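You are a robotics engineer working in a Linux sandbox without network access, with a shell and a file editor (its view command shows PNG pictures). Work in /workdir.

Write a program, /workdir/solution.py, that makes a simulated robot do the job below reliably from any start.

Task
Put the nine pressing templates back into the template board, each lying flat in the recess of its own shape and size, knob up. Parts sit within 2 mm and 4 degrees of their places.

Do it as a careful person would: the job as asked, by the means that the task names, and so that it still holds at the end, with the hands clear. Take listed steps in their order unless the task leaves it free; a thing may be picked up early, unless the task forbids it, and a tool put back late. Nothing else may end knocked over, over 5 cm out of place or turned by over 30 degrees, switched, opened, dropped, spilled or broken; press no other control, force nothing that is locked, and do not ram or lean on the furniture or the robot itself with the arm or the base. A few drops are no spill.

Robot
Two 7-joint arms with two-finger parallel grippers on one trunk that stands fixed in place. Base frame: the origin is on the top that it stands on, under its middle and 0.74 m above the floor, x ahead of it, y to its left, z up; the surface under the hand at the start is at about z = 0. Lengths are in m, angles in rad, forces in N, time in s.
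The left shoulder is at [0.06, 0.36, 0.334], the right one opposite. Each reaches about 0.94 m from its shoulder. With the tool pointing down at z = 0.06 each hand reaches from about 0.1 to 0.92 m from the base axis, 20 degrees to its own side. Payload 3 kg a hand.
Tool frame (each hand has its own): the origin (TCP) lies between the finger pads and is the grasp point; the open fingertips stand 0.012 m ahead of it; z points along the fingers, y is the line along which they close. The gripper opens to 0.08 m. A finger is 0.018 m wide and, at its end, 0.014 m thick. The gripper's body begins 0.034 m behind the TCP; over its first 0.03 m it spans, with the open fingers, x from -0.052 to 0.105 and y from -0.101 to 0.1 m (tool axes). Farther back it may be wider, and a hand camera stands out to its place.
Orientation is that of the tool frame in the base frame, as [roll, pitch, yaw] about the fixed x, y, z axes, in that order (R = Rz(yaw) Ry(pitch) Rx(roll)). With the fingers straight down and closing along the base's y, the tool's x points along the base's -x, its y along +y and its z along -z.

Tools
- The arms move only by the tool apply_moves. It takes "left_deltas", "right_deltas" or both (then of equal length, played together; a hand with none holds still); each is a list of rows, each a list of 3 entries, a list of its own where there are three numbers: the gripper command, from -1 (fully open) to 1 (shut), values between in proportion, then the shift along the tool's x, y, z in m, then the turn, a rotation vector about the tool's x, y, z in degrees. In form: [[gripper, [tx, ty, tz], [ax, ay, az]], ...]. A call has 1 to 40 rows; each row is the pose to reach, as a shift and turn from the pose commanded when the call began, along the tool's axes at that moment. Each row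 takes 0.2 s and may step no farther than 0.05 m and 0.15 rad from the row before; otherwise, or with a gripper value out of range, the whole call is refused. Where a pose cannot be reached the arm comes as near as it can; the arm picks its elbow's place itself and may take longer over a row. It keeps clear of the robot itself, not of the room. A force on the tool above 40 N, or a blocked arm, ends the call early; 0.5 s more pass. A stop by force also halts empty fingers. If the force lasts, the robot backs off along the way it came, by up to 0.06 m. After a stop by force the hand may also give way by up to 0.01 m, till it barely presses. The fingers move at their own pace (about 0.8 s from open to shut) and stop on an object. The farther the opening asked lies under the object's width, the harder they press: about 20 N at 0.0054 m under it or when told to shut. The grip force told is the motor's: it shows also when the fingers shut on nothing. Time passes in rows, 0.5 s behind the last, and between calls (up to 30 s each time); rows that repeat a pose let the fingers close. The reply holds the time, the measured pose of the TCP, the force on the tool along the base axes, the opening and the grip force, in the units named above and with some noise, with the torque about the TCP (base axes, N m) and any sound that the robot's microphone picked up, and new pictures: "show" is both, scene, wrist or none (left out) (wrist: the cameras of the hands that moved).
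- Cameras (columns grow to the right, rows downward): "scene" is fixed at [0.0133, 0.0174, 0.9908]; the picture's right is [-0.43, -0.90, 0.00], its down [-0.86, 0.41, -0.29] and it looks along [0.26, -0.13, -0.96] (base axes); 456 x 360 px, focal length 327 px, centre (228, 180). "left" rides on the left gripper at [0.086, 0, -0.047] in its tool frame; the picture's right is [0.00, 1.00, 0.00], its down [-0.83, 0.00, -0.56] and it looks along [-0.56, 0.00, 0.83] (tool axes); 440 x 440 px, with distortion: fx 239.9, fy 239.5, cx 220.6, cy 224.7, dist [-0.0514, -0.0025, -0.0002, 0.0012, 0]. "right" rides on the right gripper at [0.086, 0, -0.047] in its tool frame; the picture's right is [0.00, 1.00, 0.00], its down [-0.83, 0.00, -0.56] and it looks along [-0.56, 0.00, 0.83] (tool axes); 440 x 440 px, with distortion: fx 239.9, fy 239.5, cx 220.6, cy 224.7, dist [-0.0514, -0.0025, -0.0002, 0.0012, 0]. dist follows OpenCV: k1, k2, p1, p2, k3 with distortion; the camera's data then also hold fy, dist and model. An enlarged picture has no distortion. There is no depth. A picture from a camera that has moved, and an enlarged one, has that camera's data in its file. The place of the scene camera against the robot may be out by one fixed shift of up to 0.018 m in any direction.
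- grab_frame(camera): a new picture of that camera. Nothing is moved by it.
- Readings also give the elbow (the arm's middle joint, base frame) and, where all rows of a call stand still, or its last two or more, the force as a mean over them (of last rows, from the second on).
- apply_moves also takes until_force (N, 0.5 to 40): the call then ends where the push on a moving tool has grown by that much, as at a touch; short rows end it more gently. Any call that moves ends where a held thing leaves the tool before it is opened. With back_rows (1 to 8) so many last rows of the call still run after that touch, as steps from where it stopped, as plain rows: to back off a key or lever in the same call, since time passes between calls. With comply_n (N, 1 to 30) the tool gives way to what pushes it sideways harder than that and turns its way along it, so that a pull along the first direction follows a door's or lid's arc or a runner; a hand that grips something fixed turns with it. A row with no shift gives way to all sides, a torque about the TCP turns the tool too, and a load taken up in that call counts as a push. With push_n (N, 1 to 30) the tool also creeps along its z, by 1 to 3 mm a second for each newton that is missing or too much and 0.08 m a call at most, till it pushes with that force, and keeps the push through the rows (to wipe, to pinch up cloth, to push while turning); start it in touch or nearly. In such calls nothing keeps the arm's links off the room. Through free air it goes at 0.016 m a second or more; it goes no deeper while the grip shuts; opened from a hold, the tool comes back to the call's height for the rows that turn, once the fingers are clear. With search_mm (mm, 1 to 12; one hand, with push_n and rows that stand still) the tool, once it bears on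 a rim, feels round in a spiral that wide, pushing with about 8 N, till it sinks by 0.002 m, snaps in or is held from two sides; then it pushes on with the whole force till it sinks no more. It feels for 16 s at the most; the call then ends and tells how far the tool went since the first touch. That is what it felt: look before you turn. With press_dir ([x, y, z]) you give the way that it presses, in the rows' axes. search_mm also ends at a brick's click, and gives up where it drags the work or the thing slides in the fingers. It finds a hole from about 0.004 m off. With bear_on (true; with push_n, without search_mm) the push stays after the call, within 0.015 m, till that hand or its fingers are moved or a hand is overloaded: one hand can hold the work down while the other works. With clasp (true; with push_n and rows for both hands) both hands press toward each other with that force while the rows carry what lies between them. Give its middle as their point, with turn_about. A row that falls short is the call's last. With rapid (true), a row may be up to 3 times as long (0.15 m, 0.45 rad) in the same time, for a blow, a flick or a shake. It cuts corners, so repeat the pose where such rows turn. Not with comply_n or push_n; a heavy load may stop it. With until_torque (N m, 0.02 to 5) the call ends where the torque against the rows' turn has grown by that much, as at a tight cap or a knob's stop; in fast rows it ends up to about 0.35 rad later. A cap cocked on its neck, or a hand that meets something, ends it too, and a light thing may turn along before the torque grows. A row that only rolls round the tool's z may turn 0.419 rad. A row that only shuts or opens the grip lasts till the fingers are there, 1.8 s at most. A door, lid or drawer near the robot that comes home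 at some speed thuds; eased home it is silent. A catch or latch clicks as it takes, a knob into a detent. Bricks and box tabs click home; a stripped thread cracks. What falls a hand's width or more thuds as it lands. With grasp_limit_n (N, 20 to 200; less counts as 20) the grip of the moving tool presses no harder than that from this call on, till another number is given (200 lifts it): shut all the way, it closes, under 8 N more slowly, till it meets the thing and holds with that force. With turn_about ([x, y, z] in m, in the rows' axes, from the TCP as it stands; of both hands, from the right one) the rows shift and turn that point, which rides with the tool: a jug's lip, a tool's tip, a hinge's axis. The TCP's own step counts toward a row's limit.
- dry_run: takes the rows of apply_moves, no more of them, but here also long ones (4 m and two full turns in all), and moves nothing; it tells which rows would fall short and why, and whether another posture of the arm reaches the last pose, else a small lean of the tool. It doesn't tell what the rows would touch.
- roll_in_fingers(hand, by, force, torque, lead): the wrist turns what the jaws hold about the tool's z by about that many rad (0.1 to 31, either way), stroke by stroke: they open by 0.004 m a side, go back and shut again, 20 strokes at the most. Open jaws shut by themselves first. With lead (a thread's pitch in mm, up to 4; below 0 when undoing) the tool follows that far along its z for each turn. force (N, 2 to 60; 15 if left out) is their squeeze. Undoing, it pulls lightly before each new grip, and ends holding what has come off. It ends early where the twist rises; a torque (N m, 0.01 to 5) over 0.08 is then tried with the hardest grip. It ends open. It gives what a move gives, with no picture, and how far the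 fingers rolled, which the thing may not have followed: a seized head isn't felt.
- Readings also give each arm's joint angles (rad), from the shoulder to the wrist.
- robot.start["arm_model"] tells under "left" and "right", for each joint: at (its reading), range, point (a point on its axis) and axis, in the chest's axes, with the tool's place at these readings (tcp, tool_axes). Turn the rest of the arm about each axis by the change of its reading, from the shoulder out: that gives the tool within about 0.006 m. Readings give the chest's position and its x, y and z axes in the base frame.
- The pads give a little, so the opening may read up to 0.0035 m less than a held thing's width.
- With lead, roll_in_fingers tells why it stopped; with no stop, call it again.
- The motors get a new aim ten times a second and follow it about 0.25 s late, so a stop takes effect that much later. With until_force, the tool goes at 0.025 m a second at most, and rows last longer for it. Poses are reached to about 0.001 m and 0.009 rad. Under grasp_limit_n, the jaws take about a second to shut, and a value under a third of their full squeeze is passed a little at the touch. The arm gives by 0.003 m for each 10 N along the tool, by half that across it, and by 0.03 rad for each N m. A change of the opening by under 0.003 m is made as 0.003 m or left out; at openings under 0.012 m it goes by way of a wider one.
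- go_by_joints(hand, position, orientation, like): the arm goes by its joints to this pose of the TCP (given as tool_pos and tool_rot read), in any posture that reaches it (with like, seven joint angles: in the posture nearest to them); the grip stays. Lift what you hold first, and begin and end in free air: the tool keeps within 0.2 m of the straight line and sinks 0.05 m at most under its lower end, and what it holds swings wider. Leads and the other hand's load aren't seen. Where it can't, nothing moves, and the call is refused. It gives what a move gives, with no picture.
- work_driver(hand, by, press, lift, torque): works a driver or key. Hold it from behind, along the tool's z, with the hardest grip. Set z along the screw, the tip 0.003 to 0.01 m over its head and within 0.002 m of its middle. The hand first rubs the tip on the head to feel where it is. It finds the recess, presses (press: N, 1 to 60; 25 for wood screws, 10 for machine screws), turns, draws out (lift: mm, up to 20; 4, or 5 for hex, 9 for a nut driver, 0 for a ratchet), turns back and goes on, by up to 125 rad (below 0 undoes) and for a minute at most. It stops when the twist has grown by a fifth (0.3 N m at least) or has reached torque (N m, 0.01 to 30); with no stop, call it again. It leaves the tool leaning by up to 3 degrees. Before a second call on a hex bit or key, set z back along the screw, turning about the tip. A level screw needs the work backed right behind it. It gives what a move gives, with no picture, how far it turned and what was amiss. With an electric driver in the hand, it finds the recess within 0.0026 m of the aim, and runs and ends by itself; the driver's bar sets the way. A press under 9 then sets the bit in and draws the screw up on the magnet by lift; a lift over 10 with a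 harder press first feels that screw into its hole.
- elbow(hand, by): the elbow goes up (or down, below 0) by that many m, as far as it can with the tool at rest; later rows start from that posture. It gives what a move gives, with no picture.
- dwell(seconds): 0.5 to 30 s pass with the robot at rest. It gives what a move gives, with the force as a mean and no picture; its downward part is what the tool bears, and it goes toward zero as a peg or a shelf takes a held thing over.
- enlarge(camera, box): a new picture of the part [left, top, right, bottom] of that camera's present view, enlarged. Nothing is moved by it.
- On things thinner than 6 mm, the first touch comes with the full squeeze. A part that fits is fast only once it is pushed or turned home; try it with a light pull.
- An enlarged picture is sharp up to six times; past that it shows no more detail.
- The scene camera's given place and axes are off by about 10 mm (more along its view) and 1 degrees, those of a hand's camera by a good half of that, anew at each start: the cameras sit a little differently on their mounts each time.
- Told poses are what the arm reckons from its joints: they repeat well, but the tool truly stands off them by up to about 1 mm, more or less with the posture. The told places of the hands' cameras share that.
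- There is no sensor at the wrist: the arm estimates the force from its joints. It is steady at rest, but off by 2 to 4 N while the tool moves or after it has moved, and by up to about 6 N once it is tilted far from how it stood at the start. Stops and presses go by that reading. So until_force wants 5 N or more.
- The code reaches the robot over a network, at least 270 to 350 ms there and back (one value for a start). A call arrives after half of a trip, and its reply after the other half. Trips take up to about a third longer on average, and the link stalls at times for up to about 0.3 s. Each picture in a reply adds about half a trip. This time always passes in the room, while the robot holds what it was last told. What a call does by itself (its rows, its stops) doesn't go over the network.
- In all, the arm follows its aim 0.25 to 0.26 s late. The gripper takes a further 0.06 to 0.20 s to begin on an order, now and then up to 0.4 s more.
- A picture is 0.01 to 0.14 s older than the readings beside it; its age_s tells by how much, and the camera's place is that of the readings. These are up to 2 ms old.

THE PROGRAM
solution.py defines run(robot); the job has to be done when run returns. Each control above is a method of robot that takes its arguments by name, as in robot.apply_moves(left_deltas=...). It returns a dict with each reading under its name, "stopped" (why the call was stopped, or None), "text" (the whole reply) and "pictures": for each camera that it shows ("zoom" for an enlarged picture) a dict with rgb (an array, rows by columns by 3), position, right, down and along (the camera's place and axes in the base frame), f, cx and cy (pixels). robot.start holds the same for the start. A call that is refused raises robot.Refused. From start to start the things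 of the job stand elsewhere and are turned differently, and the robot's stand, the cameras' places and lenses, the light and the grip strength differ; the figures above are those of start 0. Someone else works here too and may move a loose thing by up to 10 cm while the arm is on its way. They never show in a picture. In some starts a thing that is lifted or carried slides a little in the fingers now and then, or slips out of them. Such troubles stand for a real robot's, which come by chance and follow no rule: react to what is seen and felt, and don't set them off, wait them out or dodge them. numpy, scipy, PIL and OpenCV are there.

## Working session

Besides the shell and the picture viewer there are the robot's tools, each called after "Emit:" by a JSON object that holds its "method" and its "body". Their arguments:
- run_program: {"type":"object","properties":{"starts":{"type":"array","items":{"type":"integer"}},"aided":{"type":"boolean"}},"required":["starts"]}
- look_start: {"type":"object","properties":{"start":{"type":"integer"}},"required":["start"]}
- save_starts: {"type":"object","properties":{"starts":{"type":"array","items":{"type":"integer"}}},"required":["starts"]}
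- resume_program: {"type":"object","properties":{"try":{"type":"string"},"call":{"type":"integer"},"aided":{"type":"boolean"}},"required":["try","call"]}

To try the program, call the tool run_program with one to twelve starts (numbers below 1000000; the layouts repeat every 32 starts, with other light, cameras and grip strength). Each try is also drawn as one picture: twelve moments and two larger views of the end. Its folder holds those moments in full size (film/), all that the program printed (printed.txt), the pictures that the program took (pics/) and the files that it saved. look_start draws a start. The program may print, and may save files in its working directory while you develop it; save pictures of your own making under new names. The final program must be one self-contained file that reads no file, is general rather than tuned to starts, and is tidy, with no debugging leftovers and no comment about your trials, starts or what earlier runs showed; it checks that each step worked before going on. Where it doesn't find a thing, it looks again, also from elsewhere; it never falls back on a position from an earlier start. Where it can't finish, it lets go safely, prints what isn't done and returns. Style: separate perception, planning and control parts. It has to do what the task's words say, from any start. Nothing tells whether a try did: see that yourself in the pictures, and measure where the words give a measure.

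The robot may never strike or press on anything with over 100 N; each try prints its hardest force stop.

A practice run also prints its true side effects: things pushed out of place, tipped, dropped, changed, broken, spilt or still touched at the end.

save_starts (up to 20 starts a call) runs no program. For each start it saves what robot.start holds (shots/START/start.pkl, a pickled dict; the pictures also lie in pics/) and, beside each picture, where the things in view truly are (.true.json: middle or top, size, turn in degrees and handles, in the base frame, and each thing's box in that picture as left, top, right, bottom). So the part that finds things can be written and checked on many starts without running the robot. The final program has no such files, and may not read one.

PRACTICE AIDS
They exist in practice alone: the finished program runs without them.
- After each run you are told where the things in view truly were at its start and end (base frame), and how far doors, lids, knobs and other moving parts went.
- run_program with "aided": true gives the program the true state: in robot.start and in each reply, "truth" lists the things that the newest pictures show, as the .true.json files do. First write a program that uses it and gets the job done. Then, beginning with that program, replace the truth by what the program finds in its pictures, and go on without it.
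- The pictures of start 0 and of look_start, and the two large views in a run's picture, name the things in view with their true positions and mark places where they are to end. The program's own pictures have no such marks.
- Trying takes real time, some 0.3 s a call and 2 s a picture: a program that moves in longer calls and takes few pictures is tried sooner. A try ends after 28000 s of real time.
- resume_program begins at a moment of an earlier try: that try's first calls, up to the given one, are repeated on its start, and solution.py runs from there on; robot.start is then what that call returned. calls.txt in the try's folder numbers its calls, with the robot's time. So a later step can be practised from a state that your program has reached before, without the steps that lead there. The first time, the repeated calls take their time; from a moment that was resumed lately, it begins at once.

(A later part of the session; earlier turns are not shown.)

```bash
cd /workdir && cat parts/25_fallen.py parts/30_survey.py; cat dev/harness.py dev/build.sh dev/xb.sh dev/sum.sh dev/ed.py
```

```text
# ---------------------------------------------------------------------------
# Perception: a template that has fallen and may lie in any way
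# ---------------------------------------------------------------------------

PALETTE = np.array([template.tint for template in TEMPLATES] + [WOOD_TINT])
ANY_TURNS = Rotation.random(8000, 0).as_matrix()


def colour_patches(template, view, board, near):
    """A picture's patches of a template's colour, numbered from 1. `near` sets the scale."""
    colours = view.colours(view.rgb)
    nearest = cdist(colours[..., :2].reshape(-1, 2), PALETTE).argmin(1).reshape(view.hidden.shape)
    mask = ((nearest == TEMPLATES.index(template)) & (view.hidden == 0)
            & (plate_evidence(template, colours, 1 / view.pixels_per_metre(near)) > 0.3))
    if template.is_black:
        recesses = [moved(board @ other.seat, other.plate_corners()) for other in TEMPLATES]
        mask &= view.silhouette(recesses, 0.002) == 0
    return ndimage.label(cv2.morphologyEx(mask.astype(np.uint8), cv2.MORPH_OPEN, disc(1)))[0]


def likely_patches(patches, view):
    """For each patch of a size that a plate may have: its number, place and area."""
    found = []
    for number in np.flatnonzero(np.bincount(patches.ravel())[1:] >= 20) + 1:
        pixels = np.argwhere(patches == number)[:, ::-1]
        ray = view.rays(pixels.mean(0))
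        place = view.position + ray * (BOARD_HEIGHT - view.position[2]) / min(ray[2], -0.1)
        scale = view.pixels_per_metre(place)
        if len(pixels) > 1.2e-4 * scale ** 2 and np.ptp(pixels, axis=0).max() < 0.12 * scale:
            found.append((number, place, len(pixels) / scale ** 2))
    return found


def plate_mask(template, view, board, point):
    """The pixels of a plate that lies at about a point; None if there are none."""
    patches = colour_patches(template, view, board, point)
    options = [(area * (0.06 - math.dist(place, point)), number)
               for number, place, area in likely_patches(patches, view)]
    return patches == max(options)[1] if options and max(options)[0] > 0 else None


def bounding_planes(view, mask):
    """Planes (outward normal, offset) through the camera that touch what a mask shows."""
    pixels, directions = np.argwhere(mask)[:, ::-1], circle(1.0, 20)
    tips = pixels[(pixels @ directions.T).argmax(0)] + 0.5 * directions
    normals = np.c_[directions, ((view.centre - tips) * directions).sum(1) / view.focal]
    normals = normals @ view.pose[:3, :3].T / np.linalg.norm(normals, axis=1, keepdims=True)
    return np.c_[normals, normals @ view.position][view.shows(tips + 4 * directions)]


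def overlap(template, pose, view, mask):
    """The numbers of pixels that a plate and a mask have in common, and that they cover."""
    plate = view.silhouette([moved(pose, template.plate_corners())], 0.0) > view.hidden
    if moved(inverse(pose), view.position)[2] > PLATE_THICKNESS:
        plate &= view.silhouette([moved(pose, KNOB_POINTS)], 0.0) == 0
    return (plate & mask).sum(), (plate | mask).sum()


def fit_silhouettes(template, sightings):
    """The pose in which a plate best fills the masks of some (view, mask), and how well it does."""
    planes = np.concatenate([bounding_planes(view, mask) for view, mask in sightings])
    normals, offsets, corners = planes[:, :3], planes[:, 3], template.plate_corners()

    def misfits(step, guess):
        return offsets - (moved(guess @ from_step(step), corners) @ normals.T).max(0)

    room = offsets - reduce(np.maximum, (ANY_TURNS @ corner @ normals.T for corner in corners))
    places = room @ np.linalg.pinv(normals).T
    errors = np.abs(room - places @ normals.T).mean(1)
    best, agreement = None, 0.0
    for _ in range(12):
        guess = make_pose(ANY_TURNS[errors.argmin()], places[errors.argmin()])
        errors[np.einsum("nij,ij->n", ANY_TURNS, guess[:3, :3]) > 1 + 2 * math.cos(0.45)] = np.inf
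        solution = least_squares(misfits, np.zeros(6), args=(guess,), loss="soft_l1", f_scale=5e-4,
                                 x_scale=(1, 1, 1, 40, 40, 40), gtol=None, max_nfev=30)
        pose = guess @ from_step(solution.x)
        common, covered = np.sum([overlap(template, pose, *sighting) for sighting in sightings], 0)
        lowest = moved(pose, np.r_[corners, KNOB_POINTS])[:, 2].min()
        if -0.005 < lowest < 0.07 and common / covered > agreement:
            best, agreement = pose, common / covered
    return best, agreement


# ---------------------------------------------------------------------------
# Perception: a hand camera's mount
# ---------------------------------------------------------------------------

MOUNT_LEEWAY = np.array([0.006, 0.006, 0.006, 0.012, 0.012, 0.012])
ARM_NOISE = np.array([0.0004, 0.0004, 0.0004, 0.0012, 0.0012, 0.0012])


def calibrate_mount(sightings):
    """A camera's true pose in the frame that it is told to have, and the board's pose.
    `sightings` holds (view, free fit of the board in that view)."""
    seen = [(view.told_pose, inverse(fit.pose) @ view.pose, np.linalg.cholesky(fit.information).T)
            for view, fit in sightings]
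    first = sightings[0][1].pose

    def unpack(values):
        mount = from_step(values[:6] * MOUNT_LEEWAY)
        board = flat_pose(*(first[:2, 3] + 0.1 * values[6:8]), BOARD_HEIGHT + 0.001 * values[8],
                          yaw_of(first) + values[9])
        return mount, board, values[10:].reshape(-1, 6) * ARM_NOISE

    def errors(values):
        mount, board, slips = unpack(values)
        misfits = [weights @ to_step(camera @ inverse(told @ mount @ from_step(slip)) @ board)
                   for (told, camera, weights), slip in zip(seen, slips)]
        return np.concatenate(misfits + [values])

    solution = least_squares(errors, np.zeros(10 + 6 * len(seen)), loss="soft_l1", f_scale=2.0)
    return unpack(solution.x)[:2]


# ---------------------------------------------------------------------------
# Perception: the heights of the things around
# ---------------------------------------------------------------------------

ROOM_GRID = Grid.around((0.35, -0.1), (0.65, 1.0), 0.01)
UNSEEN_HEIGHT = 0.28


def near_shoulders(grid):
    return np.hypot(grid.points()[..., 0] - 0.06, np.abs(grid.points()[..., 1]) - 0.36) < 0.22


def plane_warp(view, partner, z):
    """The homography from one view's pixels to another's by way of a level plane."""
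    pixels = np.array([(0, 0), (1, 0), (1, 1), (0, 1)]) * 100.0 + view.centre - 50
    rays = view.rays(pixels)
    points = view.position + rays * (z - view.position[2]) / rays[:, 2:]
    return cv2.getPerspectiveTransform(pixels.astype(np.float32),
                                       partner.project(points).astype(np.float32))


def stereo_heights(view, partners):
    """For each pixel the height at which it best matches nearby views; nan where that is unsure."""
    def window(values):
        return cv2.blur(values, (7, 7))

    def shades(source):
        return np.log(source.rgb.mean(2) + 20.0) - 4.5

    def blocked(source):
        return cv2.dilate(np.pad(source.hidden[1:-1, 1:-1], 1, constant_values=1), np.ones((9, 9)))

    def warped(image, warp, outside):
        return cv2.warpPerspective(image, warp, tuple(view.size), borderValue=outside,
                                   flags=cv2.INTER_LINEAR | cv2.WARP_INVERSE_MAP)

    own = shades(view)
    mean = window(own)
    contrast = np.sqrt(np.maximum(window(own * own) - mean * mean, 1e-5))
    others = [(partner, shades(partner), blocked(partner)) for partner in partners]
    nearness = np.linspace(1 / 1.5, 1 / 0.13, 120)
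    scores = np.empty((len(nearness),) + own.shape, np.float32)
    for score, z in zip(scores, view.position[2] - 1 / nearness):
        score[:] = 1.0
        for partner, image, unusable in others:
            warp = plane_warp(view, partner, z)
            other = warped(image, warp, 0.0)
            other_mean = window(other)
            other_contrast = np.sqrt(np.maximum(window(other * other) - other_mean ** 2, 1e-5))
            match = ((window(own * other) - mean * other_mean)
                     / (0.5 * (contrast ** 2 + other_contrast ** 2)))
            np.minimum(score, np.where(warped(unusable, warp, 1), -1.0, match), out=score)

    best = scores.argmax(0).clip(1, len(nearness) - 2)[None]
    before, top, after = (np.take_along_axis(scores, best + k, 0)[0] for k in (-1, 0, 1))
    steps = best[0] + np.clip(0.5 * (after - before) / np.maximum(2 * top - before - after, 1e-6),
                              -1, 1)
    for k in range(-4, 5):
        np.put_along_axis(scores, (best + k).clip(0, len(nearness) - 1), -1.0, 0)
    sure = ((top > 0.7) & (1 - scores.max(0) > 2.0 * (1 - top) + 0.03) & (contrast > 0.025)
            & (np.minimum(before, after) > 0) & (blocked(view) == 0))
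    steps = np.where(sure, 8 * steps, -1).astype(np.int16)
    steps = cv2.filterSpeckles(steps, -1, 40, 8)[0]
    heights = view.position[2] - 1 / np.interp(steps / 8, np.arange(len(nearness)), nearness)
    return np.where(steps >= 0, heights, np.nan)


def map_heights(stereo_views, is_known):
    """Measured and suspected heights on ROOM_GRID from (view, its stereo heights). `is_known`
    tells the points that belong to things modelled otherwise. Stereo misses plain faces, so
    slanted ones are continued; what no view shows is suspected to be high."""
    measured = np.zeros(ROOM_GRID.shape, np.float32)
    seen = near_shoulders(ROOM_GRID)
    ground = np.dstack([ROOM_GRID.points(), np.zeros(ROOM_GRID.shape)])
    for view, heights in stereo_views:
        pixels = np.argwhere(np.nan_to_num(heights) > 0.02)
        rays = view.rays(pixels[:, ::-1].astype(float))
        depths = (heights[tuple(pixels.T)] - view.position[2]) / rays[:, 2]
        points = view.position + rays * depths[:, None]
        index = np.round(ROOM_GRID.index(points)).astype(int)
        keep = ((index >= 0) & (index < ROOM_GRID.shape)).all(1) & ~is_known(points)
        counts, tops = np.zeros(ROOM_GRID.shape), np.zeros_like(measured)
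        np.add.at(counts, tuple(index[keep].T), 1)
        np.maximum.at(tops, tuple(index[keep].T), points[keep, 2])
        measured = np.maximum(measured, tops * (counts >= 4))
        tall = np.zeros_like(view.hidden)
        tall[tuple(pixels[keep & (points[:, 2] > 0.04)].T)] = 1
        seen |= view.shows(view.project(ground), cv2.morphologyEx(tall, cv2.MORPH_CLOSE, disc(20)))

    patches, _ = ndimage.label(measured > 0, np.ones((3, 3)))
    measured[np.bincount(patches.ravel())[patches] < 4] = 0.0
    measured = cv2.morphologyEx(measured, cv2.MORPH_CLOSE, disc(2))
    unseen = cv2.morphologyEx((~seen & (measured == 0)).astype(np.uint8), cv2.MORPH_OPEN, disc(4))
    slopes = find_slopes(measured)
    widest = max(slopes, key=lambda slope: slope[1].sum())[0] if slopes else 0.0
    return (np.max([measured] + [heights * span for heights, span in slopes], 0),
            np.maximum(unseen * UNSEEN_HEIGHT, widest))


def steep_plane(places, tops):
    """The steep plane z = (x, y, 1) . plane that most cells lie on, and which of them do."""
    picks = np.random.default_rng(0).integers(len(tops), size=(400, 3))
    planes = (np.linalg.pinv(places[picks]) @ tops[picks, None])[..., 0]
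    steepness = np.hypot(planes[:, 0], planes[:, 1])
    on = (np.abs(planes @ places.T - tops) < 0.014) & ((steepness > 0.9) & (steepness < 3))[:, None]
    on = on[on.sum(1).argmax()]
    return np.linalg.lstsq(places[on], tops[on], rcond=None)[0], on


def find_slopes(heights):
    """For each large slanted face: the heights of its plane, and the strip that it is seen in."""
    cells = np.dstack([ROOM_GRID.points(), np.ones(ROOM_GRID.shape)])
    patches, count = ndimage.label(heights > 0.03)
    slopes = []
    for patch in (patches == label for label in range(1, count + 1)):
        if patch.sum() < 25 or heights[patch].max() < 0.09:
            continue
        plane, on = steep_plane(cells[patch], heights[patch])
        face = cells[patch][on]
        if on.sum() < 20 or np.ptp(face @ plane) < 0.05 or face[:, 0].mean() * plane[0] < 0:
            continue
        sideways = cells[..., :2] @ (-plane[1], plane[0]) / np.hypot(*plane[:2])
        strips = np.round((sideways - sideways.min()) / ROOM_GRID.cell).astype(int)
        on_plane = (heights > 0.02) & (np.abs(cells @ plane - heights) < 0.014)
        seen = np.bincount(strips[on_plane], minlength=strips.max() + 1) >= 2
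        runs = ndimage.label(ndimage.binary_closing(seen, np.ones(7)))[0][strips]
        slopes.append((np.clip(cells @ plane, 0.0, UNSEEN_HEIGHT),
                       np.isin(runs, runs[patch][on]) & (runs > 0)))
    return slopes


def map_bare_table(views, grid, samples):
    """Which cells of a grid look like the table does at some sample points."""
    colours, shown = zip(*(view.from_above(grid, 0.0) for view in views))
    masked = np.ma.masked_array(colours, ~np.array(shown)[..., None].repeat(3, -1))
    colours = np.ma.median(masked, 0).filled(0.0)
    index = np.round(grid.index(samples)).astype(int).clip(0, np.array(grid.shape) - 1)
    table = np.median(colours[tuple(index.T)], 0)
    lightness = colours[..., 2].astype(np.float32)
    smooth = cv2.morphologyEx(lightness, cv2.MORPH_GRADIENT, disc(1)) < 0.15
    return (smooth & (np.linalg.norm(colours[..., :2] - table[:2], axis=-1) < 0.06)
            & (np.abs(lightness - table[2]) < 0.6))


# ===== development harness (not part of the final program) =====
import pickle, time, traceback
np.set_printoptions(precision=2, suppress=True, linewidth=200)
LOG, EVENTS, STATE = [], [], {'truth': {}, 'pic': -1}
def desc(T): return f'{(T[:3,3]*1000).round(1)} y{np.degrees(yaw_of(T)):.1f} t{np.degrees(tilt_of(T)):.1f}'
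def sdesc(T):
    s = to_step(T); return f'{(s[:3]*1000).round(1)} {np.degrees(s[3:]).round(1)}'
_notes = open('notes.txt', 'w')
def note(*a): print(f"[{STATE.get('t',0):.0f}s c{len(LOG)} p{STATE['pic']}]", *a, file=_notes, flush=True)
_print = print
def print(*a, **k):
    _print(*a, **k)
    if 'file' not in k: note('##', *a)
class Logged:
    def __init__(s, robot):
        s._r, s.start, s.Refused = robot, robot.start, robot.Refused
    def __getattr__(s, name):
        def f(**k):
            try: r = getattr(s._r, name)(**k)
            except s._r.Refused as e:
                LOG.append((name, k, str(e))); note('REFUSED', name, e); raise
            LOG.append((name, k, {a: b for a, b in r.items() if a != 'pictures'}))
            STATE['t'] = r.get('time_s', STATE.get('t', 0))
            if r.get('pictures'): STATE['pic'] += 1
            for t in r.get('truth') or []: STATE['truth'][t['name']] = t
            if name == 'dry_run' and 'every row is in' not in r['text']: note('DRY', r['text'][:300])
            if r.get('stopped'): note('stopped', name, r['stopped'][:80])
            if name == 'go_by_joints':
                d = np.array(r[k['hand'] + '_joint angles']) - k['like']
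                if abs(d).max() > 0.2: note('posture off', np.array(k['like']), d)
            return r
        return f
PICS = []
_vinit = View.__init__
def _view_init(s, picture, *a):
    _vinit(s, picture, *a); s.id = len(PICS); PICS.append(({k: v for k, v in picture.items() if k != 'rgb'}, cv2.imencode('.png', np.asarray(picture['rgb']))[1], a))
View.__init__ = _view_init
def freeze(x):
    if isinstance(x, View): return ('view', x.id, x.pose.copy(), x.grey.copy(), np.packbits(x.hidden))
    if isinstance(x, Template): return ('template', x.name)
    if isinstance(x, Fit): return ('fit', x.pose, x.support, x.count, x.information)
    if isinstance(x, Grid): return ('grid', x.corner, x.cell, x.shape)
    if isinstance(x, (list, tuple, set)): return [freeze(v) for v in x]
    if isinstance(x, dict): return [(freeze(k), freeze(v)) for k, v in x.items()]
    return x.copy() if isinstance(x, np.ndarray) else x
def truth_of(name):
    t = STATE['truth'].get(name + ' template')
    return '' if t is None else f"TRUE {np.array(t['centre'])*1000} y{t['yaw']} t{t.get('tilt')}"
def spy(name, tell, owner=None):
    f = getattr(owner, name) if owner else globals()[name]
    def g(*a, **k):
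        t0 = time.time(); before = freeze(a[1:] if owner else a)
        r = f(*a, **k)
        if not owner and name in ('fit_grip', 'is_seated', 'fit_seated', 'refit_template', 'calibrate_mount', 'fit_silhouettes'): EVENTS.append((name, before, freeze(r), dict(STATE['truth'])))
        text = tell(r, *a)
        if text: note(name, text, f'({time.time()-t0:.1f}s)')
        return r
    setattr(owner, name, g) if owner else globals().__setitem__(name, g)
def _seated(r, t, view, board):
    seat = board @ t.seat; m = TemplateModel(t, sunk=True); f = fit_pose(m, [view], seat, SEAT_PLAY, CLOSE_SEARCH[1:]); g = fit_pose(m, [view], f.pose, SEAT_LEEWAY, CLOSE_SEARCH[1:])
    return f'{t.name} {r} sup {f.support:.2f} n{f.count} {sdesc(inverse(seat) @ f.pose)} tilt {np.degrees(tilt_of(inverse(board) @ g.pose)):.1f} {truth_of(t.name)}'
def _farseated(r, t, views, board):
    if len(views) == 1: return
    return f'{t.name} ' + ('None' if r is None else f'sup {r.support:.2f} n{r.count} {sdesc(inverse(board @ t.seat) @ r.pose)}') + f' {truth_of(t.name)}'
def _board(r, job, view, extra=()):
    if r is None: return 'None'
    EVENTS.append(('sight_board', freeze([view, job.seated, list(job.loose.items()) + list(extra)]), r, dict(STATE['truth'])))
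    f = fit_pose(job.board_model(extra), [view], r, FLAT, CLOSE_SEARCH[-1:])
    return f'{desc(r)} sup {f.support:.2f} n{f.count}'
spy('fit_grip', lambda r, t, v, g: f'{t.name} sup {r.support:.2f} n{r.count} change {sdesc(inverse(g) @ inverse(v.tool) @ r.pose)} w{v.opening}')
spy('is_seated', _seated)
spy('fit_seated', _farseated)
spy('refit_template', lambda r, t, v, g, b: f'{t.name} ' + ('None' if r is None else f'sup {r.support:.2f} n{r.count} {desc(r.pose)} {truth_of(t.name)}'))
spy('calibrate_mount', lambda r, s: f'{sdesc(r[0])} board {desc(r[1])} {[(round(f.support, 2), f.count) for _, f in s]}')
spy('search', lambda r, job, t, *a: f'{t.name} {r and desc(r.pose)} {r and round(r.support, 2)}', Job)
spy('clues', lambda r, job, t, *a: f'{t.name} {np.array(r).round(3).tolist()} {truth_of(t.name)}', Job)
spy('examine', lambda r, job, t, p: f'{t.name} at {p} -> {None if r is None else desc(r)} {truth_of(t.name)}', Job)
spy('fit_silhouettes', lambda r, t, s: f'{t.name} {len(s)} views {r[1]:.2f} {None if r[0] is None else desc(r[0])}')
spy('plan_righting', lambda r, room, t, p, s: f'{t.name} {r.cost:.1f} {r.hand} ' + ('' if r.hand is None else f'tool {desc(p @ r.grasp)} grasp {r.grasp[:3,3]*1000} -> {desc(r.spot)}'))
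spy('plan', lambda r, job, t, spots: (spots or r.hand is None) and f'{t.name} {r.cost:.1f} {r.hand} flip {int(r.flipped)} lean {0 if r.hand is None else np.pi - tilt_of(r.grasp):.2f} spot {None if r.spot is None else desc(r.spot)}', Job)
spy('sight_board', _board, Job)
spy('search_moved_board', lambda r, *a: 'None' if r is None else desc(r), Job)
spy('plan_route', lambda r, room, h, g, l, ref: (r is None or len(ref)) and f'{h} refused {len(ref)} stops {r and len(r)} from {room.joints[h]} to {g}')
spy('lower', lambda r, job, st, pose, ab: f'height {r*1000:.1f} off {sdesc(inverse(pose) @ job.arms.tool(job.load.hand) @ job.load.grip)} F{job.arms.readings[job.load.hand + "_force"]} q{job.arms.joints(job.load.hand)}', Job)
def _heights(r, job):
    EVENTS.append(('survey', freeze([job.loose, job.room.board, job.bare, job.table_grid, job.cameras.mounts, job.cameras.greys]), None, dict(STATE['truth'])))
spy('survey', _heights, Job)
spy('map_heights', lambda r, *a: EVENTS.append(('heights', None, np.maximum(*r), None)))
_run = run
def run(robot):
    try:
        _run(Logged(robot))
    except Exception:
        traceback.print_exc(); note(traceback.format_exc()); raise
    finally:
        pickle.dump(dict(log=LOG, events=EVENTS, pics=PICS, start={k: v for k, v in robot.start.items() if k != 'pictures'}), open('log.pkl', 'wb'))
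#!/bin/sh
cd /workdir; cat parts/*.py > solution.py
[ "$1" = final ] || cat dev/harness.py >> solution.py
python3 -c "import ast;ast.parse(open('solution.py').read())" && wc -l solution.py
#!/bin/sh
cd /workdir; cat parts/*.py dev/harness.py dev/x_common.py "$1" > solution.py; python3 -c "import ast;ast.parse(open('solution.py').read())"
#!/bin/sh
# summary of runs: sh dev/sum.sh 017
cd /workdir
for d in runs/$1_start*; do echo "== $d: $(grep -c 'in its recess' $d/notes.txt) seated, $(tail -1 $d/notes.txt | cut -c1-90)"; grep -E '##|REFUSED|DRY|Traceback|Error|spot \[|None \(|False|posture off' $d/notes.txt | grep -vE 'in its recess|spot None|All templates' | cut -c1-${2:-150}; done
def edit(p, *pairs):
    p='/workdir/'+p;s=open(p).read()
    for a,b in pairs:
        if isinstance(a,tuple):
            i=s.index(a[0]); j=s.index(a[1],i) if a[1] else len(s); s=s[:i]+b+s[j:]
        else:
            assert s.count(a)==1,(p,a,s.count(a)); s=s.replace(a,b)
    open(p,'w').write(s)
```

```bash
cd /workdir && cat dev/e33.py dev/e36.py dev/e37.py dev/e34.py; cat dev/x_common.py | head -40
```

```text
from t8 import *
from scipy.spatial import ConvexHull
def rests(t):
    P=np.r_[t.plate_corners(),KNOB_POINTS];h=ConvexHull(P);com=np.r_[t.outline.mean(0)*0.5,0.005];out=[]
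    for eq,sx in zip(h.equations,h.simplices):
        n=eq[:3]
        if 0.05<n[2]<0.95 and not any(n@o>0.98 for o in out):
            on=P[np.abs(P@n+eq[3])<3e-4];
            if (on[:,2]<0.005).sum()>=2: out.append(n)
    for n in out:
        R=turn_toward(n,(0,0,-1.));yield make_pose(R,(0,0,-(P@R.T)[:,2].min()))
if __name__=='__main__':
  rng=np.random.default_rng(0)
  for i in map(int,sys.argv[1:]):
    r,poses=truth_room(i);spots=[flat_pose(*q[:2,3],0,0) for u,q in poses.items()][:6]
    for t in TEMPLATES:
        for p in list(rests(t))[:8]:
            q=list(poses.values())[rng.integers(len(poses))][:2,3];pose=flat_pose(*q,0,rng.uniform(0,6.3))@p;t0=time.time()
            tr=plan_righting(r,t,pose,spots)
            if tr.hand is None: print(t.name,f'{np.degrees(tilt_of(pose)):.0f} NONE',q);continue
            g=closed_grip(inverse(tr.grasp));tool=pose@tr.grasp;pad=moved(inverse(g),np.c_[PAD_POINTS[:,0],0*PAD_POINTS[:,0],PAD_POINTS[:,1]])
            pts,nr=border_samples(t.outline,0.01);cov=(pad[:,:2]@nr.T<(pts*nr).sum(1)).all(1).mean()
            print(t.name[:8].ljust(8),f'{np.degrees(tilt_of(pose)):.0f} cost {tr.cost:.1f} {tr.hand} tooltilt {180-np.degrees(tilt_of(tool)):.0f} z {tool[2,3]*1000:.0f} slack {np.degrees(np.arccos(min(1,abs(tr.grasp[2,1])))):.0f} cov {cov:.2f} place {tr.grasp[:2,3]*1000} rel tilt {np.degrees(tilt_of(tr.spot)):.0f} fall {moved(tr.spot,t.plate_corners())[:,2].min()*1000:.0f} {time.time()-t0:.1f}s')
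from t8 import *
rng=np.random.default_rng(0);n=0;bad=[]
def feasible(r,p,styles,dy=(0,)):
    for style in styles:
        for d in dy:
          for yaw in GRASP_YAWS:
            g=p@grasp_pose(yaw,style)@make_pose(None,(0,d,0))
            if (r.hand_gaps(g)<LEAST_GAPS).any(): continue
            for h in HANDS:
                if any(s.joints is not None for s in stances_above(r,h,g)): return True
    return False
for i in range(32):
    r,poses=truth_room(i)
    for t,p in poses.items():
        r.knobs=np.array([moved(q,(0,0,0.016)) for u,q in poses.items() if u is not t])
        for k in range(6):
            a=rng.uniform(0,6.283);q=make_pose(None,rng.uniform(0.05,0.1)*np.array([np.cos(a),np.sin(a),0]))@p
            P=moved(q,at_height(np.r_[t.outline,[(0,0)]],0.003))
            if r.distance_to_things(P).min()<0.005 or over_board(r.board,P,0.005).any() or stand_gaps(P).min()<-0.02 or cdist(P,r.knobs).min()<0.035: continue
            n+=1
            if not feasible(r,q,GRASP_STYLES+CORNER_STYLES):
                o=feasible(r,q,GRASP_STYLES+CORNER_STYLES,(-0.028,0.028));l=r.limit;r.limit+=0.02;o2=feasible(r,q,GRASP_STYLES+CORNER_STYLES,(0,-0.028,0.028));r.limit=l
                bad.append((o,o2));print(i,t.name,q[:2,3],(q[:2,3]-r.board[:2,3]),o,o2,flush=True)
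print(n,len(bad),np.sum(bad,0))
from rp import *
import os
rows=[]
for d in sorted(glob.glob('/workdir/runs/*')):
    if not os.path.exists(d+'/log.pkl'): continue
    n=os.path.basename(d).replace('start','')
    try: R=Run(n);E=R.ev('is_seated')
    except Exception as e: continue
    for (t,v,b),r,T in E:
        v=v[0] if isinstance(v,list) else v
        tr=T.get(t.name+' template');seat=b@t.seat;m=TemplateModel(t,sunk=True)
        f=fit_pose(m,[v],seat,SEAT_PLAY,CLOSE_SEARCH[1:]);g=fit_pose(m,[v],f.pose,SEAT_LEEWAY,CLOSE_SEARCH[1:])
        h=moved(inverse(b)@g.pose,at_height(t.outline,0))[:,2];ok=fit_seated(t,[v],b) is not None
        true=tr and tr['centre'][2]<0.0265 and tr.get('tilt',0)<=1
        ray=(seat[:3,3]-v.position);ang=np.degrees(np.arccos(-ray[2]/np.linalg.norm(ray)))
        new=is_seated(t,v,b)
        if t.is_black or not true or not new: print(n,v.id,t.name[:6],'TRUE' if true else ('NO',tr and (tr['centre'][2],tr.get('tilt'))),'->',new,ok,f'sup {f.support:.2f} free {g.support:.2f} ptp {np.ptp(h)*1000:.1f} mean {h.mean()*1000+4.5:.1f} ang {ang:.0f} sd {np.degrees(g.spread()[3:5])}',sdesc(inverse(seat)@f.pose))
        rows.append((bool(true),new))
print(len(rows),sum(a for a,b in rows))
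RNG = np.random.default_rng(1)
ROUNDS = 1
class Dropper(Job):
    dropped = set()
    def insert(self):
        load = self.load
        if load.template in self.dropped:
            return super().insert()
        self.dropped.add(load.template); self.update_room()
        spots = self.free_spots()
        for _ in range(400):
            if RNG.random() < 0.25: p = moved(self.room.board, np.r_[RNG.uniform(-1, 1, 2) * (0.1, 0.08), 0.0]) + (0, 0, 0.015)
            else: p = spots[RNG.integers(len(spots))][:3, 3]
            R = rot_z(RNG.uniform(0, 6.3)) @ FINGERS_DOWN
            pose = make_pose(R @ rot_y(1.15), p + (0, 0, 0.11)); end = make_pose(R @ rot_y(RNG.uniform(1.45, 1.6)), p + (0, 0, 0.085))
            st = stance_at(self.room, load.hand, pose)
            if st.cost < 4:
                q = postures(load.hand, end)
                if len(q):
                    q = q[np.abs(q - st.joints).max(1).argmin()]
                    if np.abs(q - st.joints).max() < 0.6 and np.isfinite(self.room.costs(load.hand, q[None])[0]): break
        else:
            return super().insert()
        self.travel(load.hand, st)
        self.arms.swing(load.hand, q)
        note('TEST DROP', load.template.name, desc(self.held_pose()))
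        self.arms.set_opening(load.hand, KNOB_OPENING); self.arms.rest()
        self.load = None
        self.arms.swing(load.hand, st.joints)
        raise Setback('test drop')
def _run(robot):
    global RNG
    RNG = np.random.default_rng(int(robot.start['left_tool_pos'][0] * 1e4))
    job = Dropper(robot)
    try: job.run()
    except Setback as s: print('Stopped early', s)
    finally: job.finish()
def truth_setup(job, robot):
    T = dict(STATE['truth']); T.update({t['name']: t for t in robot.start['truth']})
    b = T['template board']; job.room.board = flat_pose(*b['centre'][:2], 0.019, np.radians(b['yaw']))
    P = ROOM_GRID.points(); H = np.clip((P[..., 0] - b['centre'][0] - 0.125) * 1.43, 0, 0.28)
    H = np.maximum(H, 0.09 * ((np.abs(P[..., 1] - b['centre'][1]) > 0.32) & (P[..., 0] > 0.25)))
    job.room.set_heights(H)
    return T
```

```bash
cd /workdir && sh dev/build.sh && cd dev && timeout 500 python3 e37.py 2>&1 | cut -c1-170
```

```text
2476 solution.py
012_0 22 cuff TRUE -> False False sup 0.89 free 0.93 ptp 0.6 mean -1.0 ang 32 sd [0.66 0.87] [ 0.7 -1.4 -0.9] [-0.1 -0.1  0.5]
012_0 68 medium ('NO', (0.03, 7)) -> False False sup 0.40 free 0.55 ptp 4.6 mean 0.4 ang 30 sd [1.84 1.7 ] [ 0.  -0.6 -0.1] [ 0.   0.  -0.8]
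012_0 69 medium ('NO', (0.03, 7)) -> False False sup 0.38 free 0.75 ptp 5.7 mean 2.4 ang 31 sd [1.08 0.57] [-1.4  0.2  0.1] [ 0.   0.  -1.1]
012_0 72 medium ('NO', (0.03, 8)) -> False False sup 0.16 free 0.31 ptp 1.9 mean 2.2 ang 33 sd [3.25 2.86] [-0.1  0.   0. ] [-0.  -0.   0.3]
012_0 107 medium TRUE -> False True sup 0.71 free 0.63 ptp 0.4 mean -1.0 ang 33 sd [1.92 1.44] [-0.5  1.   0. ] [-0.  -0.1 -0. ]
012_0 107 red co TRUE -> False False sup 0.53 free 0.71 ptp 2.0 mean -0.9 ang 38 sd [1.92 1.08] [-0.1  0.4 -0.1] [-0.  -0.1 -0.1]
012_0 107 round  TRUE -> False False sup 0.00 free 0.00 ptp 0.0 mean -0.0 ang 23 sd [3.44 3.44] [0. 0. 0.] [0. 0. 0.]
012_0 107 cuff TRUE -> False False sup 0.64 free 0.61 ptp 1.2 mean -0.5 ang 37 sd [2.36 0.92] [ 0.7  0.6 -0.3] [-0. -0. -0.]
012_0 111 small  TRUE -> False False sup 1.00 free 1.00 ptp 1.1 mean -0.7 ang 41 sd [1.55 1.47] [-0.9  0.1  0.1] [-0.  -0.   0.2]
012_0 111 medium TRUE -> False True sup 0.77 free 0.77 ptp 0.8 mean -1.2 ang 32 sd [1.78 1.26] [-0.4  1.1 -0. ] [-0.  -0.1 -0.1]
012_0 111 red co TRUE -> False True sup 0.74 free 0.73 ptp 1.8 mean -1.2 ang 36 sd [2.03 1.13] [-0.6  0.6  0. ] [-0.  -0.1 -0.5]
012_0 111 round  TRUE -> False False sup 0.00 free 0.00 ptp 0.0 mean -0.0 ang 22 sd [3.44 3.44] [0. 0. 0.] [0. 0. 0.]
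012_0 111 cuff TRUE -> False False sup 0.65 free 0.63 ptp 0.7 mean -0.6 ang 35 sd [2.47 0.95] [ 0.8  0.8 -0.3] [-0.  -0.   0.2]
012_0 115 medium TRUE -> False True sup 0.73 free 0.68 ptp 0.9 mean -0.7 ang 32 sd [2.47 1.64] [-0.4  1.1  0. ] [-0.  -0.1  0. ]
012_0 115 red co TRUE -> False True sup 0.63 free 0.67 ptp 1.8 mean -1.5 ang 37 sd [2.01 1.41] [-0.5  0.7  0. ] [-0.  -0.1 -0.3]
012_0 115 round  TRUE -> False False sup 0.00 free 0.00 ptp 0.0 mean -0.0 ang 23 sd [3.44 3.44] [0. 0. 0.] [0. 0. 0.]
012_0 115 cuff TRUE -> False False sup 0.62 free 0.62 ptp 0.6 mean -0.6 ang 36 sd [2.41 0.95] [ 0.6  0.9 -0.4] [-0.  -0.1 -0. ]
015_0 33 cuff TRUE -> True True sup 0.72 free 0.86 ptp 1.5 mean 2.1 ang 19 sd [1.64 1.05] [-0.2 -0.   0.6] [ 0.  -0.   0.6]
015_24 48 cuff TRUE -> True True sup 0.76 free 0.76 ptp 0.0 mean -0.0 ang 39 sd [0.61 1.05] [ 0.4 -0.3 -0.1] [ 0.  -0.   0.1]
015_24 65 cuff TRUE -> True True sup 0.93 free 0.98 ptp 2.3 mean -0.0 ang 2 sd [2.43 1.74] [ 0.3  0.4 -0.1] [-0.  0. -0.]
015_24 75 cuff TRUE -> True True sup 0.62 free 0.65 ptp 0.7 mean -0.4 ang 1 sd [2.59 2.72] [ 0.4  0.4 -0.1] [-0.  -0.   0.1]
015_24 77 cuff TRUE -> True True sup 0.85 free 0.85 ptp 0.2 mean -0.2 ang 32 sd [0.77 1.11] [ 0.2 -0.1 -0.2] [-0.  -0.   0.1]
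015_24 84 cuff TRUE -> True True sup 0.92 free 0.96 ptp 1.9 mean -0.1 ang 2 sd [2.44 1.76] [ 0.3  0.4 -0.1] [-0.  0. -0.]
015_6 49 cuff TRUE -> True True sup 0.97 free 0.98 ptp 0.7 mean 2.1 ang 19 sd [1.59 1.01] [0.7 0.4 1.4] [ 0.1  0.1 -0.1]
017_12 56 cuff TRUE -> False True sup 0.82 free 0.93 ptp 3.8 mean 0.9 ang 19 sd [1.49 1.  ] [ 0.2  0.8 -0.1] [ 0.  -0.1  0.1]
017_12 60 cuff TRUE -> True True sup 1.00 free 1.00 ptp 1.4 mean 0.4 ang 43 sd [0.56 0.71] [0.2 0.3 0.6] [ 0.1 -0.2  0. ]
017_12 145 cuff TRUE -> True True sup 0.80 free 0.99 ptp 1.6 mean 2.4 ang 42 sd [0.6  0.77] [0.3 0.8 0. ] [-0.1 -0.  -0. ]
017_12 153 cuff TRUE -> True True sup 0.69 free 0.80 ptp 1.4 mean 0.5 ang 42 sd [1.08 1.18] [ 0.5  1.  -0.2] [-0.1  0.   0.2]
017_12 158 cuff TRUE -> True True sup 0.61 free 0.75 ptp 1.2 mean 0.4 ang 42 sd [1.25 1.18] [-0.3  1.  -0.4] [-0. -0. -0.]
017_12 286 cuff TRUE -> True True sup 0.61 free 0.76 ptp 1.5 mean 0.4 ang 42 sd [1.25 1.15] [-0.3  1.1 -0.4] [-0. -0. -0.]
017_12 289 cuff TRUE -> False True sup 0.65 free 0.82 ptp 4.9 mean 1.9 ang 42 sd [0.78 1.09] [-0.4  0.9 -0.3] [-0. -0. -0.]
017_13 30 cuff TRUE -> True True sup 0.90 free 0.92 ptp 1.7 mean -0.7 ang 33 sd [1.15 0.65] [-0.8 -0.  -0.1] [0.1 0.1 0.2]
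017_13 73 cuff TRUE -> True True sup 0.62 free 0.62 ptp 0.3 mean -0.6 ang 1 sd [2.52 3.1 ] [-0.5  0.5 -0.4] [-0.   0.   0.2]
017_20 68 cuff TRUE -> True True sup 0.93 free 0.96 ptp 0.2 mean 0.5 ang 29 sd [0.72 1.2 ] [-0.5 -0.8  0.2] [0.1 0.  0.1]
017_6 46 cuff TRUE -> True True sup 0.99 free 0.99 ptp 1.2 mean 1.1 ang 19 sd [1.78 0.97] [-0.1  0.3  1. ] [ 0.1  0.  -0.4]
018_24 168 cuff TRUE -> True True sup 0.82 free 0.83 ptp 0.1 mean 0.2 ang 31 sd [0.89 1.14] [-0.1  0.4  0.2] [0. 0. 0.]
019_0 71 cuff TRUE -> True True sup 0.92 free 0.97 ptp 0.3 mean 1.4 ang 20 sd [0.98 1.57] [ 0.4 -0.3  0.6] [ 0.1 -0.   0.2]
019_0 148 cuff TRUE -> False True sup 0.92 free 0.98 ptp 5.7 mean 1.3 ang 1 sd [2.41 1.66] [ 0.5 -0.4  0.1] [ 0.  -0.   0.2]
152 149
```

```bash
cd /workdir && grep -h "lower height" runs/01[5-9]*/notes.txt | sed -E 's/.*height (-?[0-9.]+) .*/\1/' | sort -n | uniq -c | awk '{printf "%s:%s ", $2, $1}'; echo; grep -h "lower height" runs/01[5-9]*/notes.txt | awk '{ if ($6+0 > 0.9) print }' | cut -c1-150 | head -20
```

```text
-2.1:1 -1.5:4 -1.1:1 -0.9:1 -0.8:1 -0.7:1 -0.6:1 -0.5:1 -0.3:1 -0.2:2 -0.1:3 -0.0:2 0.1:4 0.2:10 0.3:10 0.4:7 0.5:9 0.6:5 0.7:6 0.8:6 0.9:4 1.0:2 1.1:2 1.2:2 1.3:2 1.4:1 1.7:1 1.8:1 2.0:1 2.3:1 2.5:1 3.1:1 4.4:1 5.5:1 5.9:1 6.4:1 
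[178s c93 p24] lower height 1.0 off [-0.2 -0.2  1. ] [-0.3 -0.1  0.1] F[0.1, -0.6, 2.2] q[ 0.23  0.28  0.13  2.76 -0.3   0.12 -3.02] (10.4s)
[398s c233 p47] lower height 1.2 off [-0.1 -0.1  1.2] [ 0.1  0.2 -0.2] F[-0.3, 0.5, 1.2] q[ 0.83  0.54  0.2   2.21 -0.28  0.41  1.77] (11.5s)
[436s c257 p51] lower height 2.5 off [-0.1 -0.7  2.5] [ 0.2 -0.2  0.2] F[-0.1, 0.1, 0.2] q[ 0.59  0.57  0.15  2.14 -0.19  0.44  0.89] (12.7s)
[449s c267 p52] lower height 2.3 off [ 0.3 -0.5  2.3] [-0.   0.   0.1] F[0.6, 0.6, 0.9] q[ 0.59  0.57  0.15  2.13 -0.18  0.45  0.88] (12.8s)
[542s c320 p58] lower height 1.3 off [-0.3 -0.1  1.3] [ 0.   0.  -0.1] F[-0.8, 0.4, 6.0] q[ 0.82  0.55  0.24  2.54 -0.02 -0.27 -0.37] (14.8s)
[305s c166 p35] lower height 1.1 off [0.6 0.3 1.1] [ 0.2 -0.  -0. ] F[-1.5, 0.4, 0.5] q[-0.97  0.2   0.34  2.84  0.67  0.27  0.48] (9.8s)
[271s c164 p37] lower height 1.1 off [-0.7  0.2  1.1] [-0.1 -0.   0.3] F[-1.5, 0.7, 1.6] q[ 0.79  0.26  0.02  2.79 -0.17  0.09 -2.75] (14.0s)
[343s c202 p44] lower height 1.4 off [ 0.5 -0.2  1.4] [-0.1  0.3 -0.1] F[0.2, 0.1, 4.0] q[ 0.74  0.65  0.13  1.97 -0.19  0.53  1.61] (14.2s)
[243s c142 p32] lower height 4.4 off [-0.  -0.2  4.4] [-0.1 -0.2 -0.1] F[0.3, 1.4, 0.4] q[ 0.5   0.49  0.15  2.29 -0.2   0.37  1.13] (13.0s)
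[370s c226 p45] lower height 5.9 off [0.  1.1 5.9] [ 0.1  0.  -0.1] F[-0.1, 1.5, 2.1] q[ 0.46  0.24  0.17  2.81 -0.35  0.1   1.66] (8.5s)
[382s c234 p46] lower height 1.7 off [-0.3 -0.1  1.7] [ 0.1 -0.  -0.1] F[-0.6, 1.2, 0.9] q[ 0.46  0.26  0.15  2.81 -0.4   0.09  1.71] (9.2s)
[592s c357 p66] lower height 5.5 off [-0.1 -0.6  5.5] [-0.1 -0.1 -0.1] F[-2.5, 1.1, 0.9] q[ 0.65  0.3   0.18  2.64 -0.23  0.21  0.85] (8.9s)
[606s c367 p67] lower height 6.4 off [ 0.3 -0.6  6.4] [-0.1  0.1  0.1] F[-0.4, 1.2, 0.9] q[ 0.64  0.3   0.19  2.64 -0.22  0.21  0.83] (11.1s)
[1507s c857 p179] lower height 2.0 off [-0.3  0.6  2. ] [ 0.2 -0.   0.2] F[-1.4, 0.7, 0.9] q[ 0.73  0.23 -0.04  2.86 -0.07  0.05 -2.58] (11.7s)
[1750s c987 p194] lower height 1.0 off [-0.   0.5  1. ] [ 0.1  0.1 -0.3] F[0.9, -0.6, 1.0] q[0.41 0.77 0.63 2.19 0.34 1.03 0.6 ] (12.5s)
[412s c246 p46] lower height 3.1 off [ 1.3 -0.1  3.1] [-0.2  0.  -0.1] F[-0.3, -2.2, 5.8] q[ 0.23  0.27  0.18  2.83  0.06 -0.09 -0.46] (9.3s)
[1155s c657 p114] lower height 1.8 off [0.2 1.  1.8] [ 0.  -0.1 -0.1] F[0.5, 0.6, 2.6] q[ 0.49  0.51  0.16  2.25 -0.18  0.39  1.33] (10.3s)
[1355s c770 p129] lower height 1.3 off [-0.   0.2  1.3] [-0.  -0.2 -0.3] F[0.5, 1.3, 1.6] q[0.26 0.45 0.45 2.5  0.18 0.17 1.68] (10.7s)
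[1413s c801 p134] lower height 1.2 off [ 0.2 -1.1  1.2] [0.  0.  0.1] F[0.5, 1.8, 5.7] q[0.77 0.8  0.39 1.85 0.07 1.32 0.42] (11.2s)
```

```bash
cd /workdir && for f in runs/01[5-9]*/notes.txt; do grep -n -B3 -A5 -E "lower height ([3-9]|2\.[0-9])" $f | cut -c1-190 | sed "s|^|$(echo $f | cut -d/ -f2) |"; done | head -70
```

```text
015_start0 76-[427s c251 p51] fit_grip small pocket sup 0.98 n41 change [-0.1  0.1  0.1] [-0.1 -0.   0.1] w0.0149 (0.0s)
015_start0 77-[427s c251 p51] sight_board [ 399.8 -114.3   19.5] y-90.1 t0.0 sup 0.98 n160 (0.0s)
015_start0 78-[436s c257 p51] stopped apply_moves stopped in row 6 (left hand): the force on the tool changed by as much as was as
015_start0 79:[436s c257 p51] lower height 2.5 off [-0.1 -0.7  2.5] [ 0.2 -0.2  0.2] F[-0.1, 0.1, 0.2] q[ 0.59  0.57  0.15  2.14 -0.19  0.44  0.89] (12.7s)
015_start0 80-[436s c257 p51] ## small pocket: it stayed 2.5 mm above its seat
015_start0 81-[440s c261 p52] fit_grip small pocket sup 0.98 n41 change [ 0.1  0.2 -0.6] [ 0.2 -0.   0.1] w0.0149 (0.0s)
015_start0 82-[440s c261 p52] sight_board [ 399.8 -114.2   19.3] y-90.1 t0.0 sup 0.98 n160 (0.0s)
015_start0 83-[449s c267 p52] stopped apply_moves stopped in row 9 (left hand): the force on the tool changed by as much as was as
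015_start0 84:[449s c267 p52] lower height 2.3 off [ 0.3 -0.5  2.3] [-0.   0.   0.1] F[0.6, 0.6, 0.9] q[ 0.59  0.57  0.15  2.13 -0.18  0.45  0.88] (12.8s)
015_start0 85-[455s c271 p53] sight_board [ 399.6 -114.5   19.9] y-90.1 t0.1 sup 1.00 n103 (0.1s)
015_start0 86-[455s c271 p53] is_seated small pocket True sup 0.98 n83 [-0.2 -0.6  0.4] [ 0.  0. -0.] tilt 0.0 TRUE [473. -27.  26.] y-90.0 t0 (0.1s)
015_start0 87-[455s c271 p53] ## small pocket: in its recess
015_start0 88-[455s c271 p53] plan red collar 2.3 left lean 0.25 spot None (3.7s)
015_start0 89-[465s c275 p54] refit_template red collar sup 1.00 n122 [ 256.6 -388.9    1.3] y42.6 t0.0 TRUE [ 258. -390.   12.] y43.0 t0 (0.1s)
017_start20 34-[234s c136 p32] fit_grip small pocket sup 0.97 n39 change [-0.7 -0.   0.3] [-0.2  0.2 -0.6] w0.0144 (0.0s)
017_start20 35-[234s c136 p32] sight_board [ 399.5 -123.2   19.1] y-88.1 t0.1 sup 0.90 n161 (0.0s)
017_start20 36-[243s c142 p32] stopped apply_moves stopped in row 6 (right hand): the force on the tool changed by as much as was a
017_start20 37:[243s c142 p32] lower height 4.4 off [-0.  -0.2  4.4] [-0.1 -0.2 -0.1] F[0.3, 1.4, 0.4] q[ 0.5   0.49  0.15  2.29 -0.2   0.37  1.13] (13.0s)
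017_start20 38-[243s c142 p32] ## small pocket: it stayed 4.4 mm above its seat
017_start20 39-[248s c146 p33] fit_grip small pocket sup 0.97 n38 change [-0.3  0.2  0.4] [ 1.8 -0.6  3.4] w0.0144 (0.2s)
017_start20 40-[248s c146 p33] sight_board [ 399.5 -123.    19.2] y-88.1 t0.0 sup 0.88 n160 (0.0s)
017_start20 41-[257s c152 p33] stopped apply_moves stopped in row 8 (right hand): the force on the tool changed by as much as was a
017_start20 42-[257s c152 p33] lower height 0.9 off [-0.3  0.3  0.9] [-0.1 -0.   0.3] F[0.3, 0.0, 1.7] q[ 0.48  0.5   0.16  2.27 -0.14  0.39  1.12] (14.2s)
017_start20 --
017_start20 69-[364s c222 p45] fit_grip placket sup 1.00 n56 change [-0.4  0.   0.3] [0.2 0.  0.1] w0.0141 (0.0s)
017_start20 70-[364s c222 p45] sight_board [ 399.9 -123.2   19. ] y-88.1 t0.0 sup 0.78 n170 (0.0s)
017_start20 71-[370s c226 p45] stopped apply_moves stopped in row 5 (right hand): the force on the tool changed by as much as was a
017_start20 72:[370s c226 p45] lower height 5.9 off [0.  1.1 5.9] [ 0.1  0.  -0.1] F[-0.1, 1.5, 2.1] q[ 0.46  0.24  0.17  2.81 -0.35  0.1   1.66] (8.5s)
017_start20 73-[370s c226 p45] ## placket: it stayed 5.9 mm above its seat
017_start20 74-[374s c228 p45] posture off [ 0.84 -0.01 -0.12  2.86  0.01  0.3   1.4 ] [-0.53 -0.    0.54 -0.    0.03  0.   -0.02]
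017_start20 75-[375s c230 p46] fit_grip placket sup 1.00 n55 change [-0.3 -0.   0.6] [ 0.1  0.1 -0.1] w0.0144 (0.0s)
017_start20 76-[375s c230 p46] sight_board [ 399.9 -123.1   19. ] y-88.1 t0.0 sup 0.79 n171 (0.0s)
017_start20 77-[382s c234 p46] stopped apply_moves stopped in row 7 (right hand): the force on the tool changed by as much as was a
017_start20 --
017_start20 112-[586s c353 p66] fit_grip cuff sup 1.00 n89 change [-0.6  0.6 -5.3] [0.3 0.1 0.2] w0.0144 (0.0s)
017_start20 113-[586s c353 p66] sight_board [ 400.8 -122.5   18. ] y-88.1 t0.2 sup 0.74 n100 (0.0s)
017_start20 114-[592s c357 p66] stopped apply_moves stopped in row 5 (right hand): the force on the tool changed by as much as was a
017_start20 115:[592s c357 p66] lower height 5.5 off [-0.1 -0.6  5.5] [-0.1 -0.1 -0.1] F[-2.5, 1.1, 0.9] q[ 0.65  0.3   0.18  2.64 -0.23  0.21  0.85] (8.9s)
017_start20 116-[592s c357 p66] ## cuff: it stayed 5.5 mm above its seat
017_start20 117-[597s c361 p67] fit_grip cuff sup 0.98 n87 change [0.4 0.3 0.6] [ 0.2 -0.  -0.1] w0.0144 (0.0s)
017_start20 118-[597s c361 p67] sight_board [ 401.  -122.7   18.4] y-88.1 t0.2 sup 0.75 n101 (0.0s)
017_start20 119-[606s c367 p67] stopped apply_moves stopped in row 4 (right hand): the force on the tool changed by as much as was a
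017_start20 120:[606s c367 p67] lower height 6.4 off [ 0.3 -0.6  6.4] [-0.1  0.1  0.1] F[-0.4, 1.2, 0.9] q[ 0.64  0.3   0.19  2.64 -0.22  0.21  0.83] (11.1s)
017_start20 121-[611s c371 p68] sight_board [ 400.3 -122.8   18.9] y-88.1 t0.0 sup 1.00 n65 (0.0s)
017_start20 122-[611s c371 p68] is_seated cuff True sup 0.93 n107 [-0.5 -0.8  0.2] [0.1 0.  0.1] tilt 0.2 TRUE [322. -37.  26.] y-88.0 t0 (0.1s)
017_start20 123-[611s c371 p68] ## cuff: in its recess
017_start20 124-[615s c374 p69] search_moved_board [ 399.5 -122.7   19. ] y-88.0 t0.1 (0.6s)
017_start20 125-[620s c377 p70] search_moved_board [ 399.7 -123.    18.9] y-88.1 t0.0 (0.6s)
018_start24 269-[1498s c851 p179] fit_grip placket sup 1.00 n80 change [ 0.1 -0.3 -0.4] [-0.  -0.1  0. ] w0.0144 (0.0s)
018_start24 270-[1498s c851 p179] sight_board [ 396.7 -135.6   17.8] y-88.5 t0.1 sup 0.81 n114 (0.1s)
018_start24 271-[1507s c857 p179] stopped apply_moves stopped in row 8 (right hand): the force on the tool changed by as much as was a
018_start24 272:[1507s c857 p179] lower height 2.0 off [-0.3  0.6  2. ] [ 0.2 -0.   0.2] F[-1.4, 0.7, 0.9] q[ 0.73  0.23 -0.04  2.86 -0.07  0.05 -2.58] (11.7s)
018_start24 273-[1513s c861 p180] sight_board [ 396.9 -135.6   18. ] y-88.5 t0.1 sup 0.97 n64 (0.1s)
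018_start24 274-[1513s c861 p180] is_seated placket True sup 1.00 n103 [-0.3 -0.3  0.9] [ 0.  -0.   0.2] tilt 0.6 TRUE [ 323. -138.   26.] y-88.0 t0 (0.1s)
018_start24 275-[1513s c861 p180] ## placket: in its recess
018_start24 276-[1513s c861 p180] plan medium pocket 6.7 right flip 0 lean 1.00 spot [157.6  74.    0. ] y80.0 t0.0 (4.9s)
018_start24 277-[1526s c865 p181] refit_template medium pocket sup 1.00 n117 [88.6 -3.7  0.9] y88.4 t0.0 TRUE [89. -3. 12.] y88.0 t0 (0.0s)
019_start0 73-[403s c240 p46] fit_grip green collar sup 0.87 n69 change [-0.2 -0.4 -0.5] [-0.  -0.1  0.5] w0.0149 (0.2s)
019_start0 74-[403s c240 p46] sight_board [ 399.6 -114.    18.9] y-89.9 t0.1 sup 0.79 n335 (0.1s)
019_start0 75-[412s c246 p46] stopped apply_moves stopped in row 7 (right hand): the force on the tool changed by as much as was a
019_start0 76:[412s c246 p46] lower height 3.1 off [ 1.3 -0.1  3.1] [-0.2  0.  -0.1] F[-0.3, -2.2, 5.8] q[ 0.23  0.27  0.18  2.83  0.06 -0.09 -0.46] (9.3s)
019_start0 77-[417s c250 p47] sight_board [ 399.6 -114.1   19.2] y-89.9 t0.1 sup 0.76 n297 (0.1s)
019_start0 78-[417s c250 p47] is_seated green collar True sup 0.94 n99 [ 0.5 -0.1  0.2] [0.  0.  0.2] tilt 0.2 TRUE [ 399. -202.   26.] y-90.0 t0 (0.1s)
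019_start0 79-[417s c250 p47] ## green collar: in its recess
019_start0 80-[417s c250 p47] plan large pocket 1.2 right flip 0 lean 0.00 spot None (1.4s)
019_start0 81-[424s c253 p48] refit_template large pocket sup 0.99 n132 [ 380.1 -402.     1.3] y159.6 t0.0 TRUE [ 381. -401.   12.] y159.0 t0 (0.1s)
```

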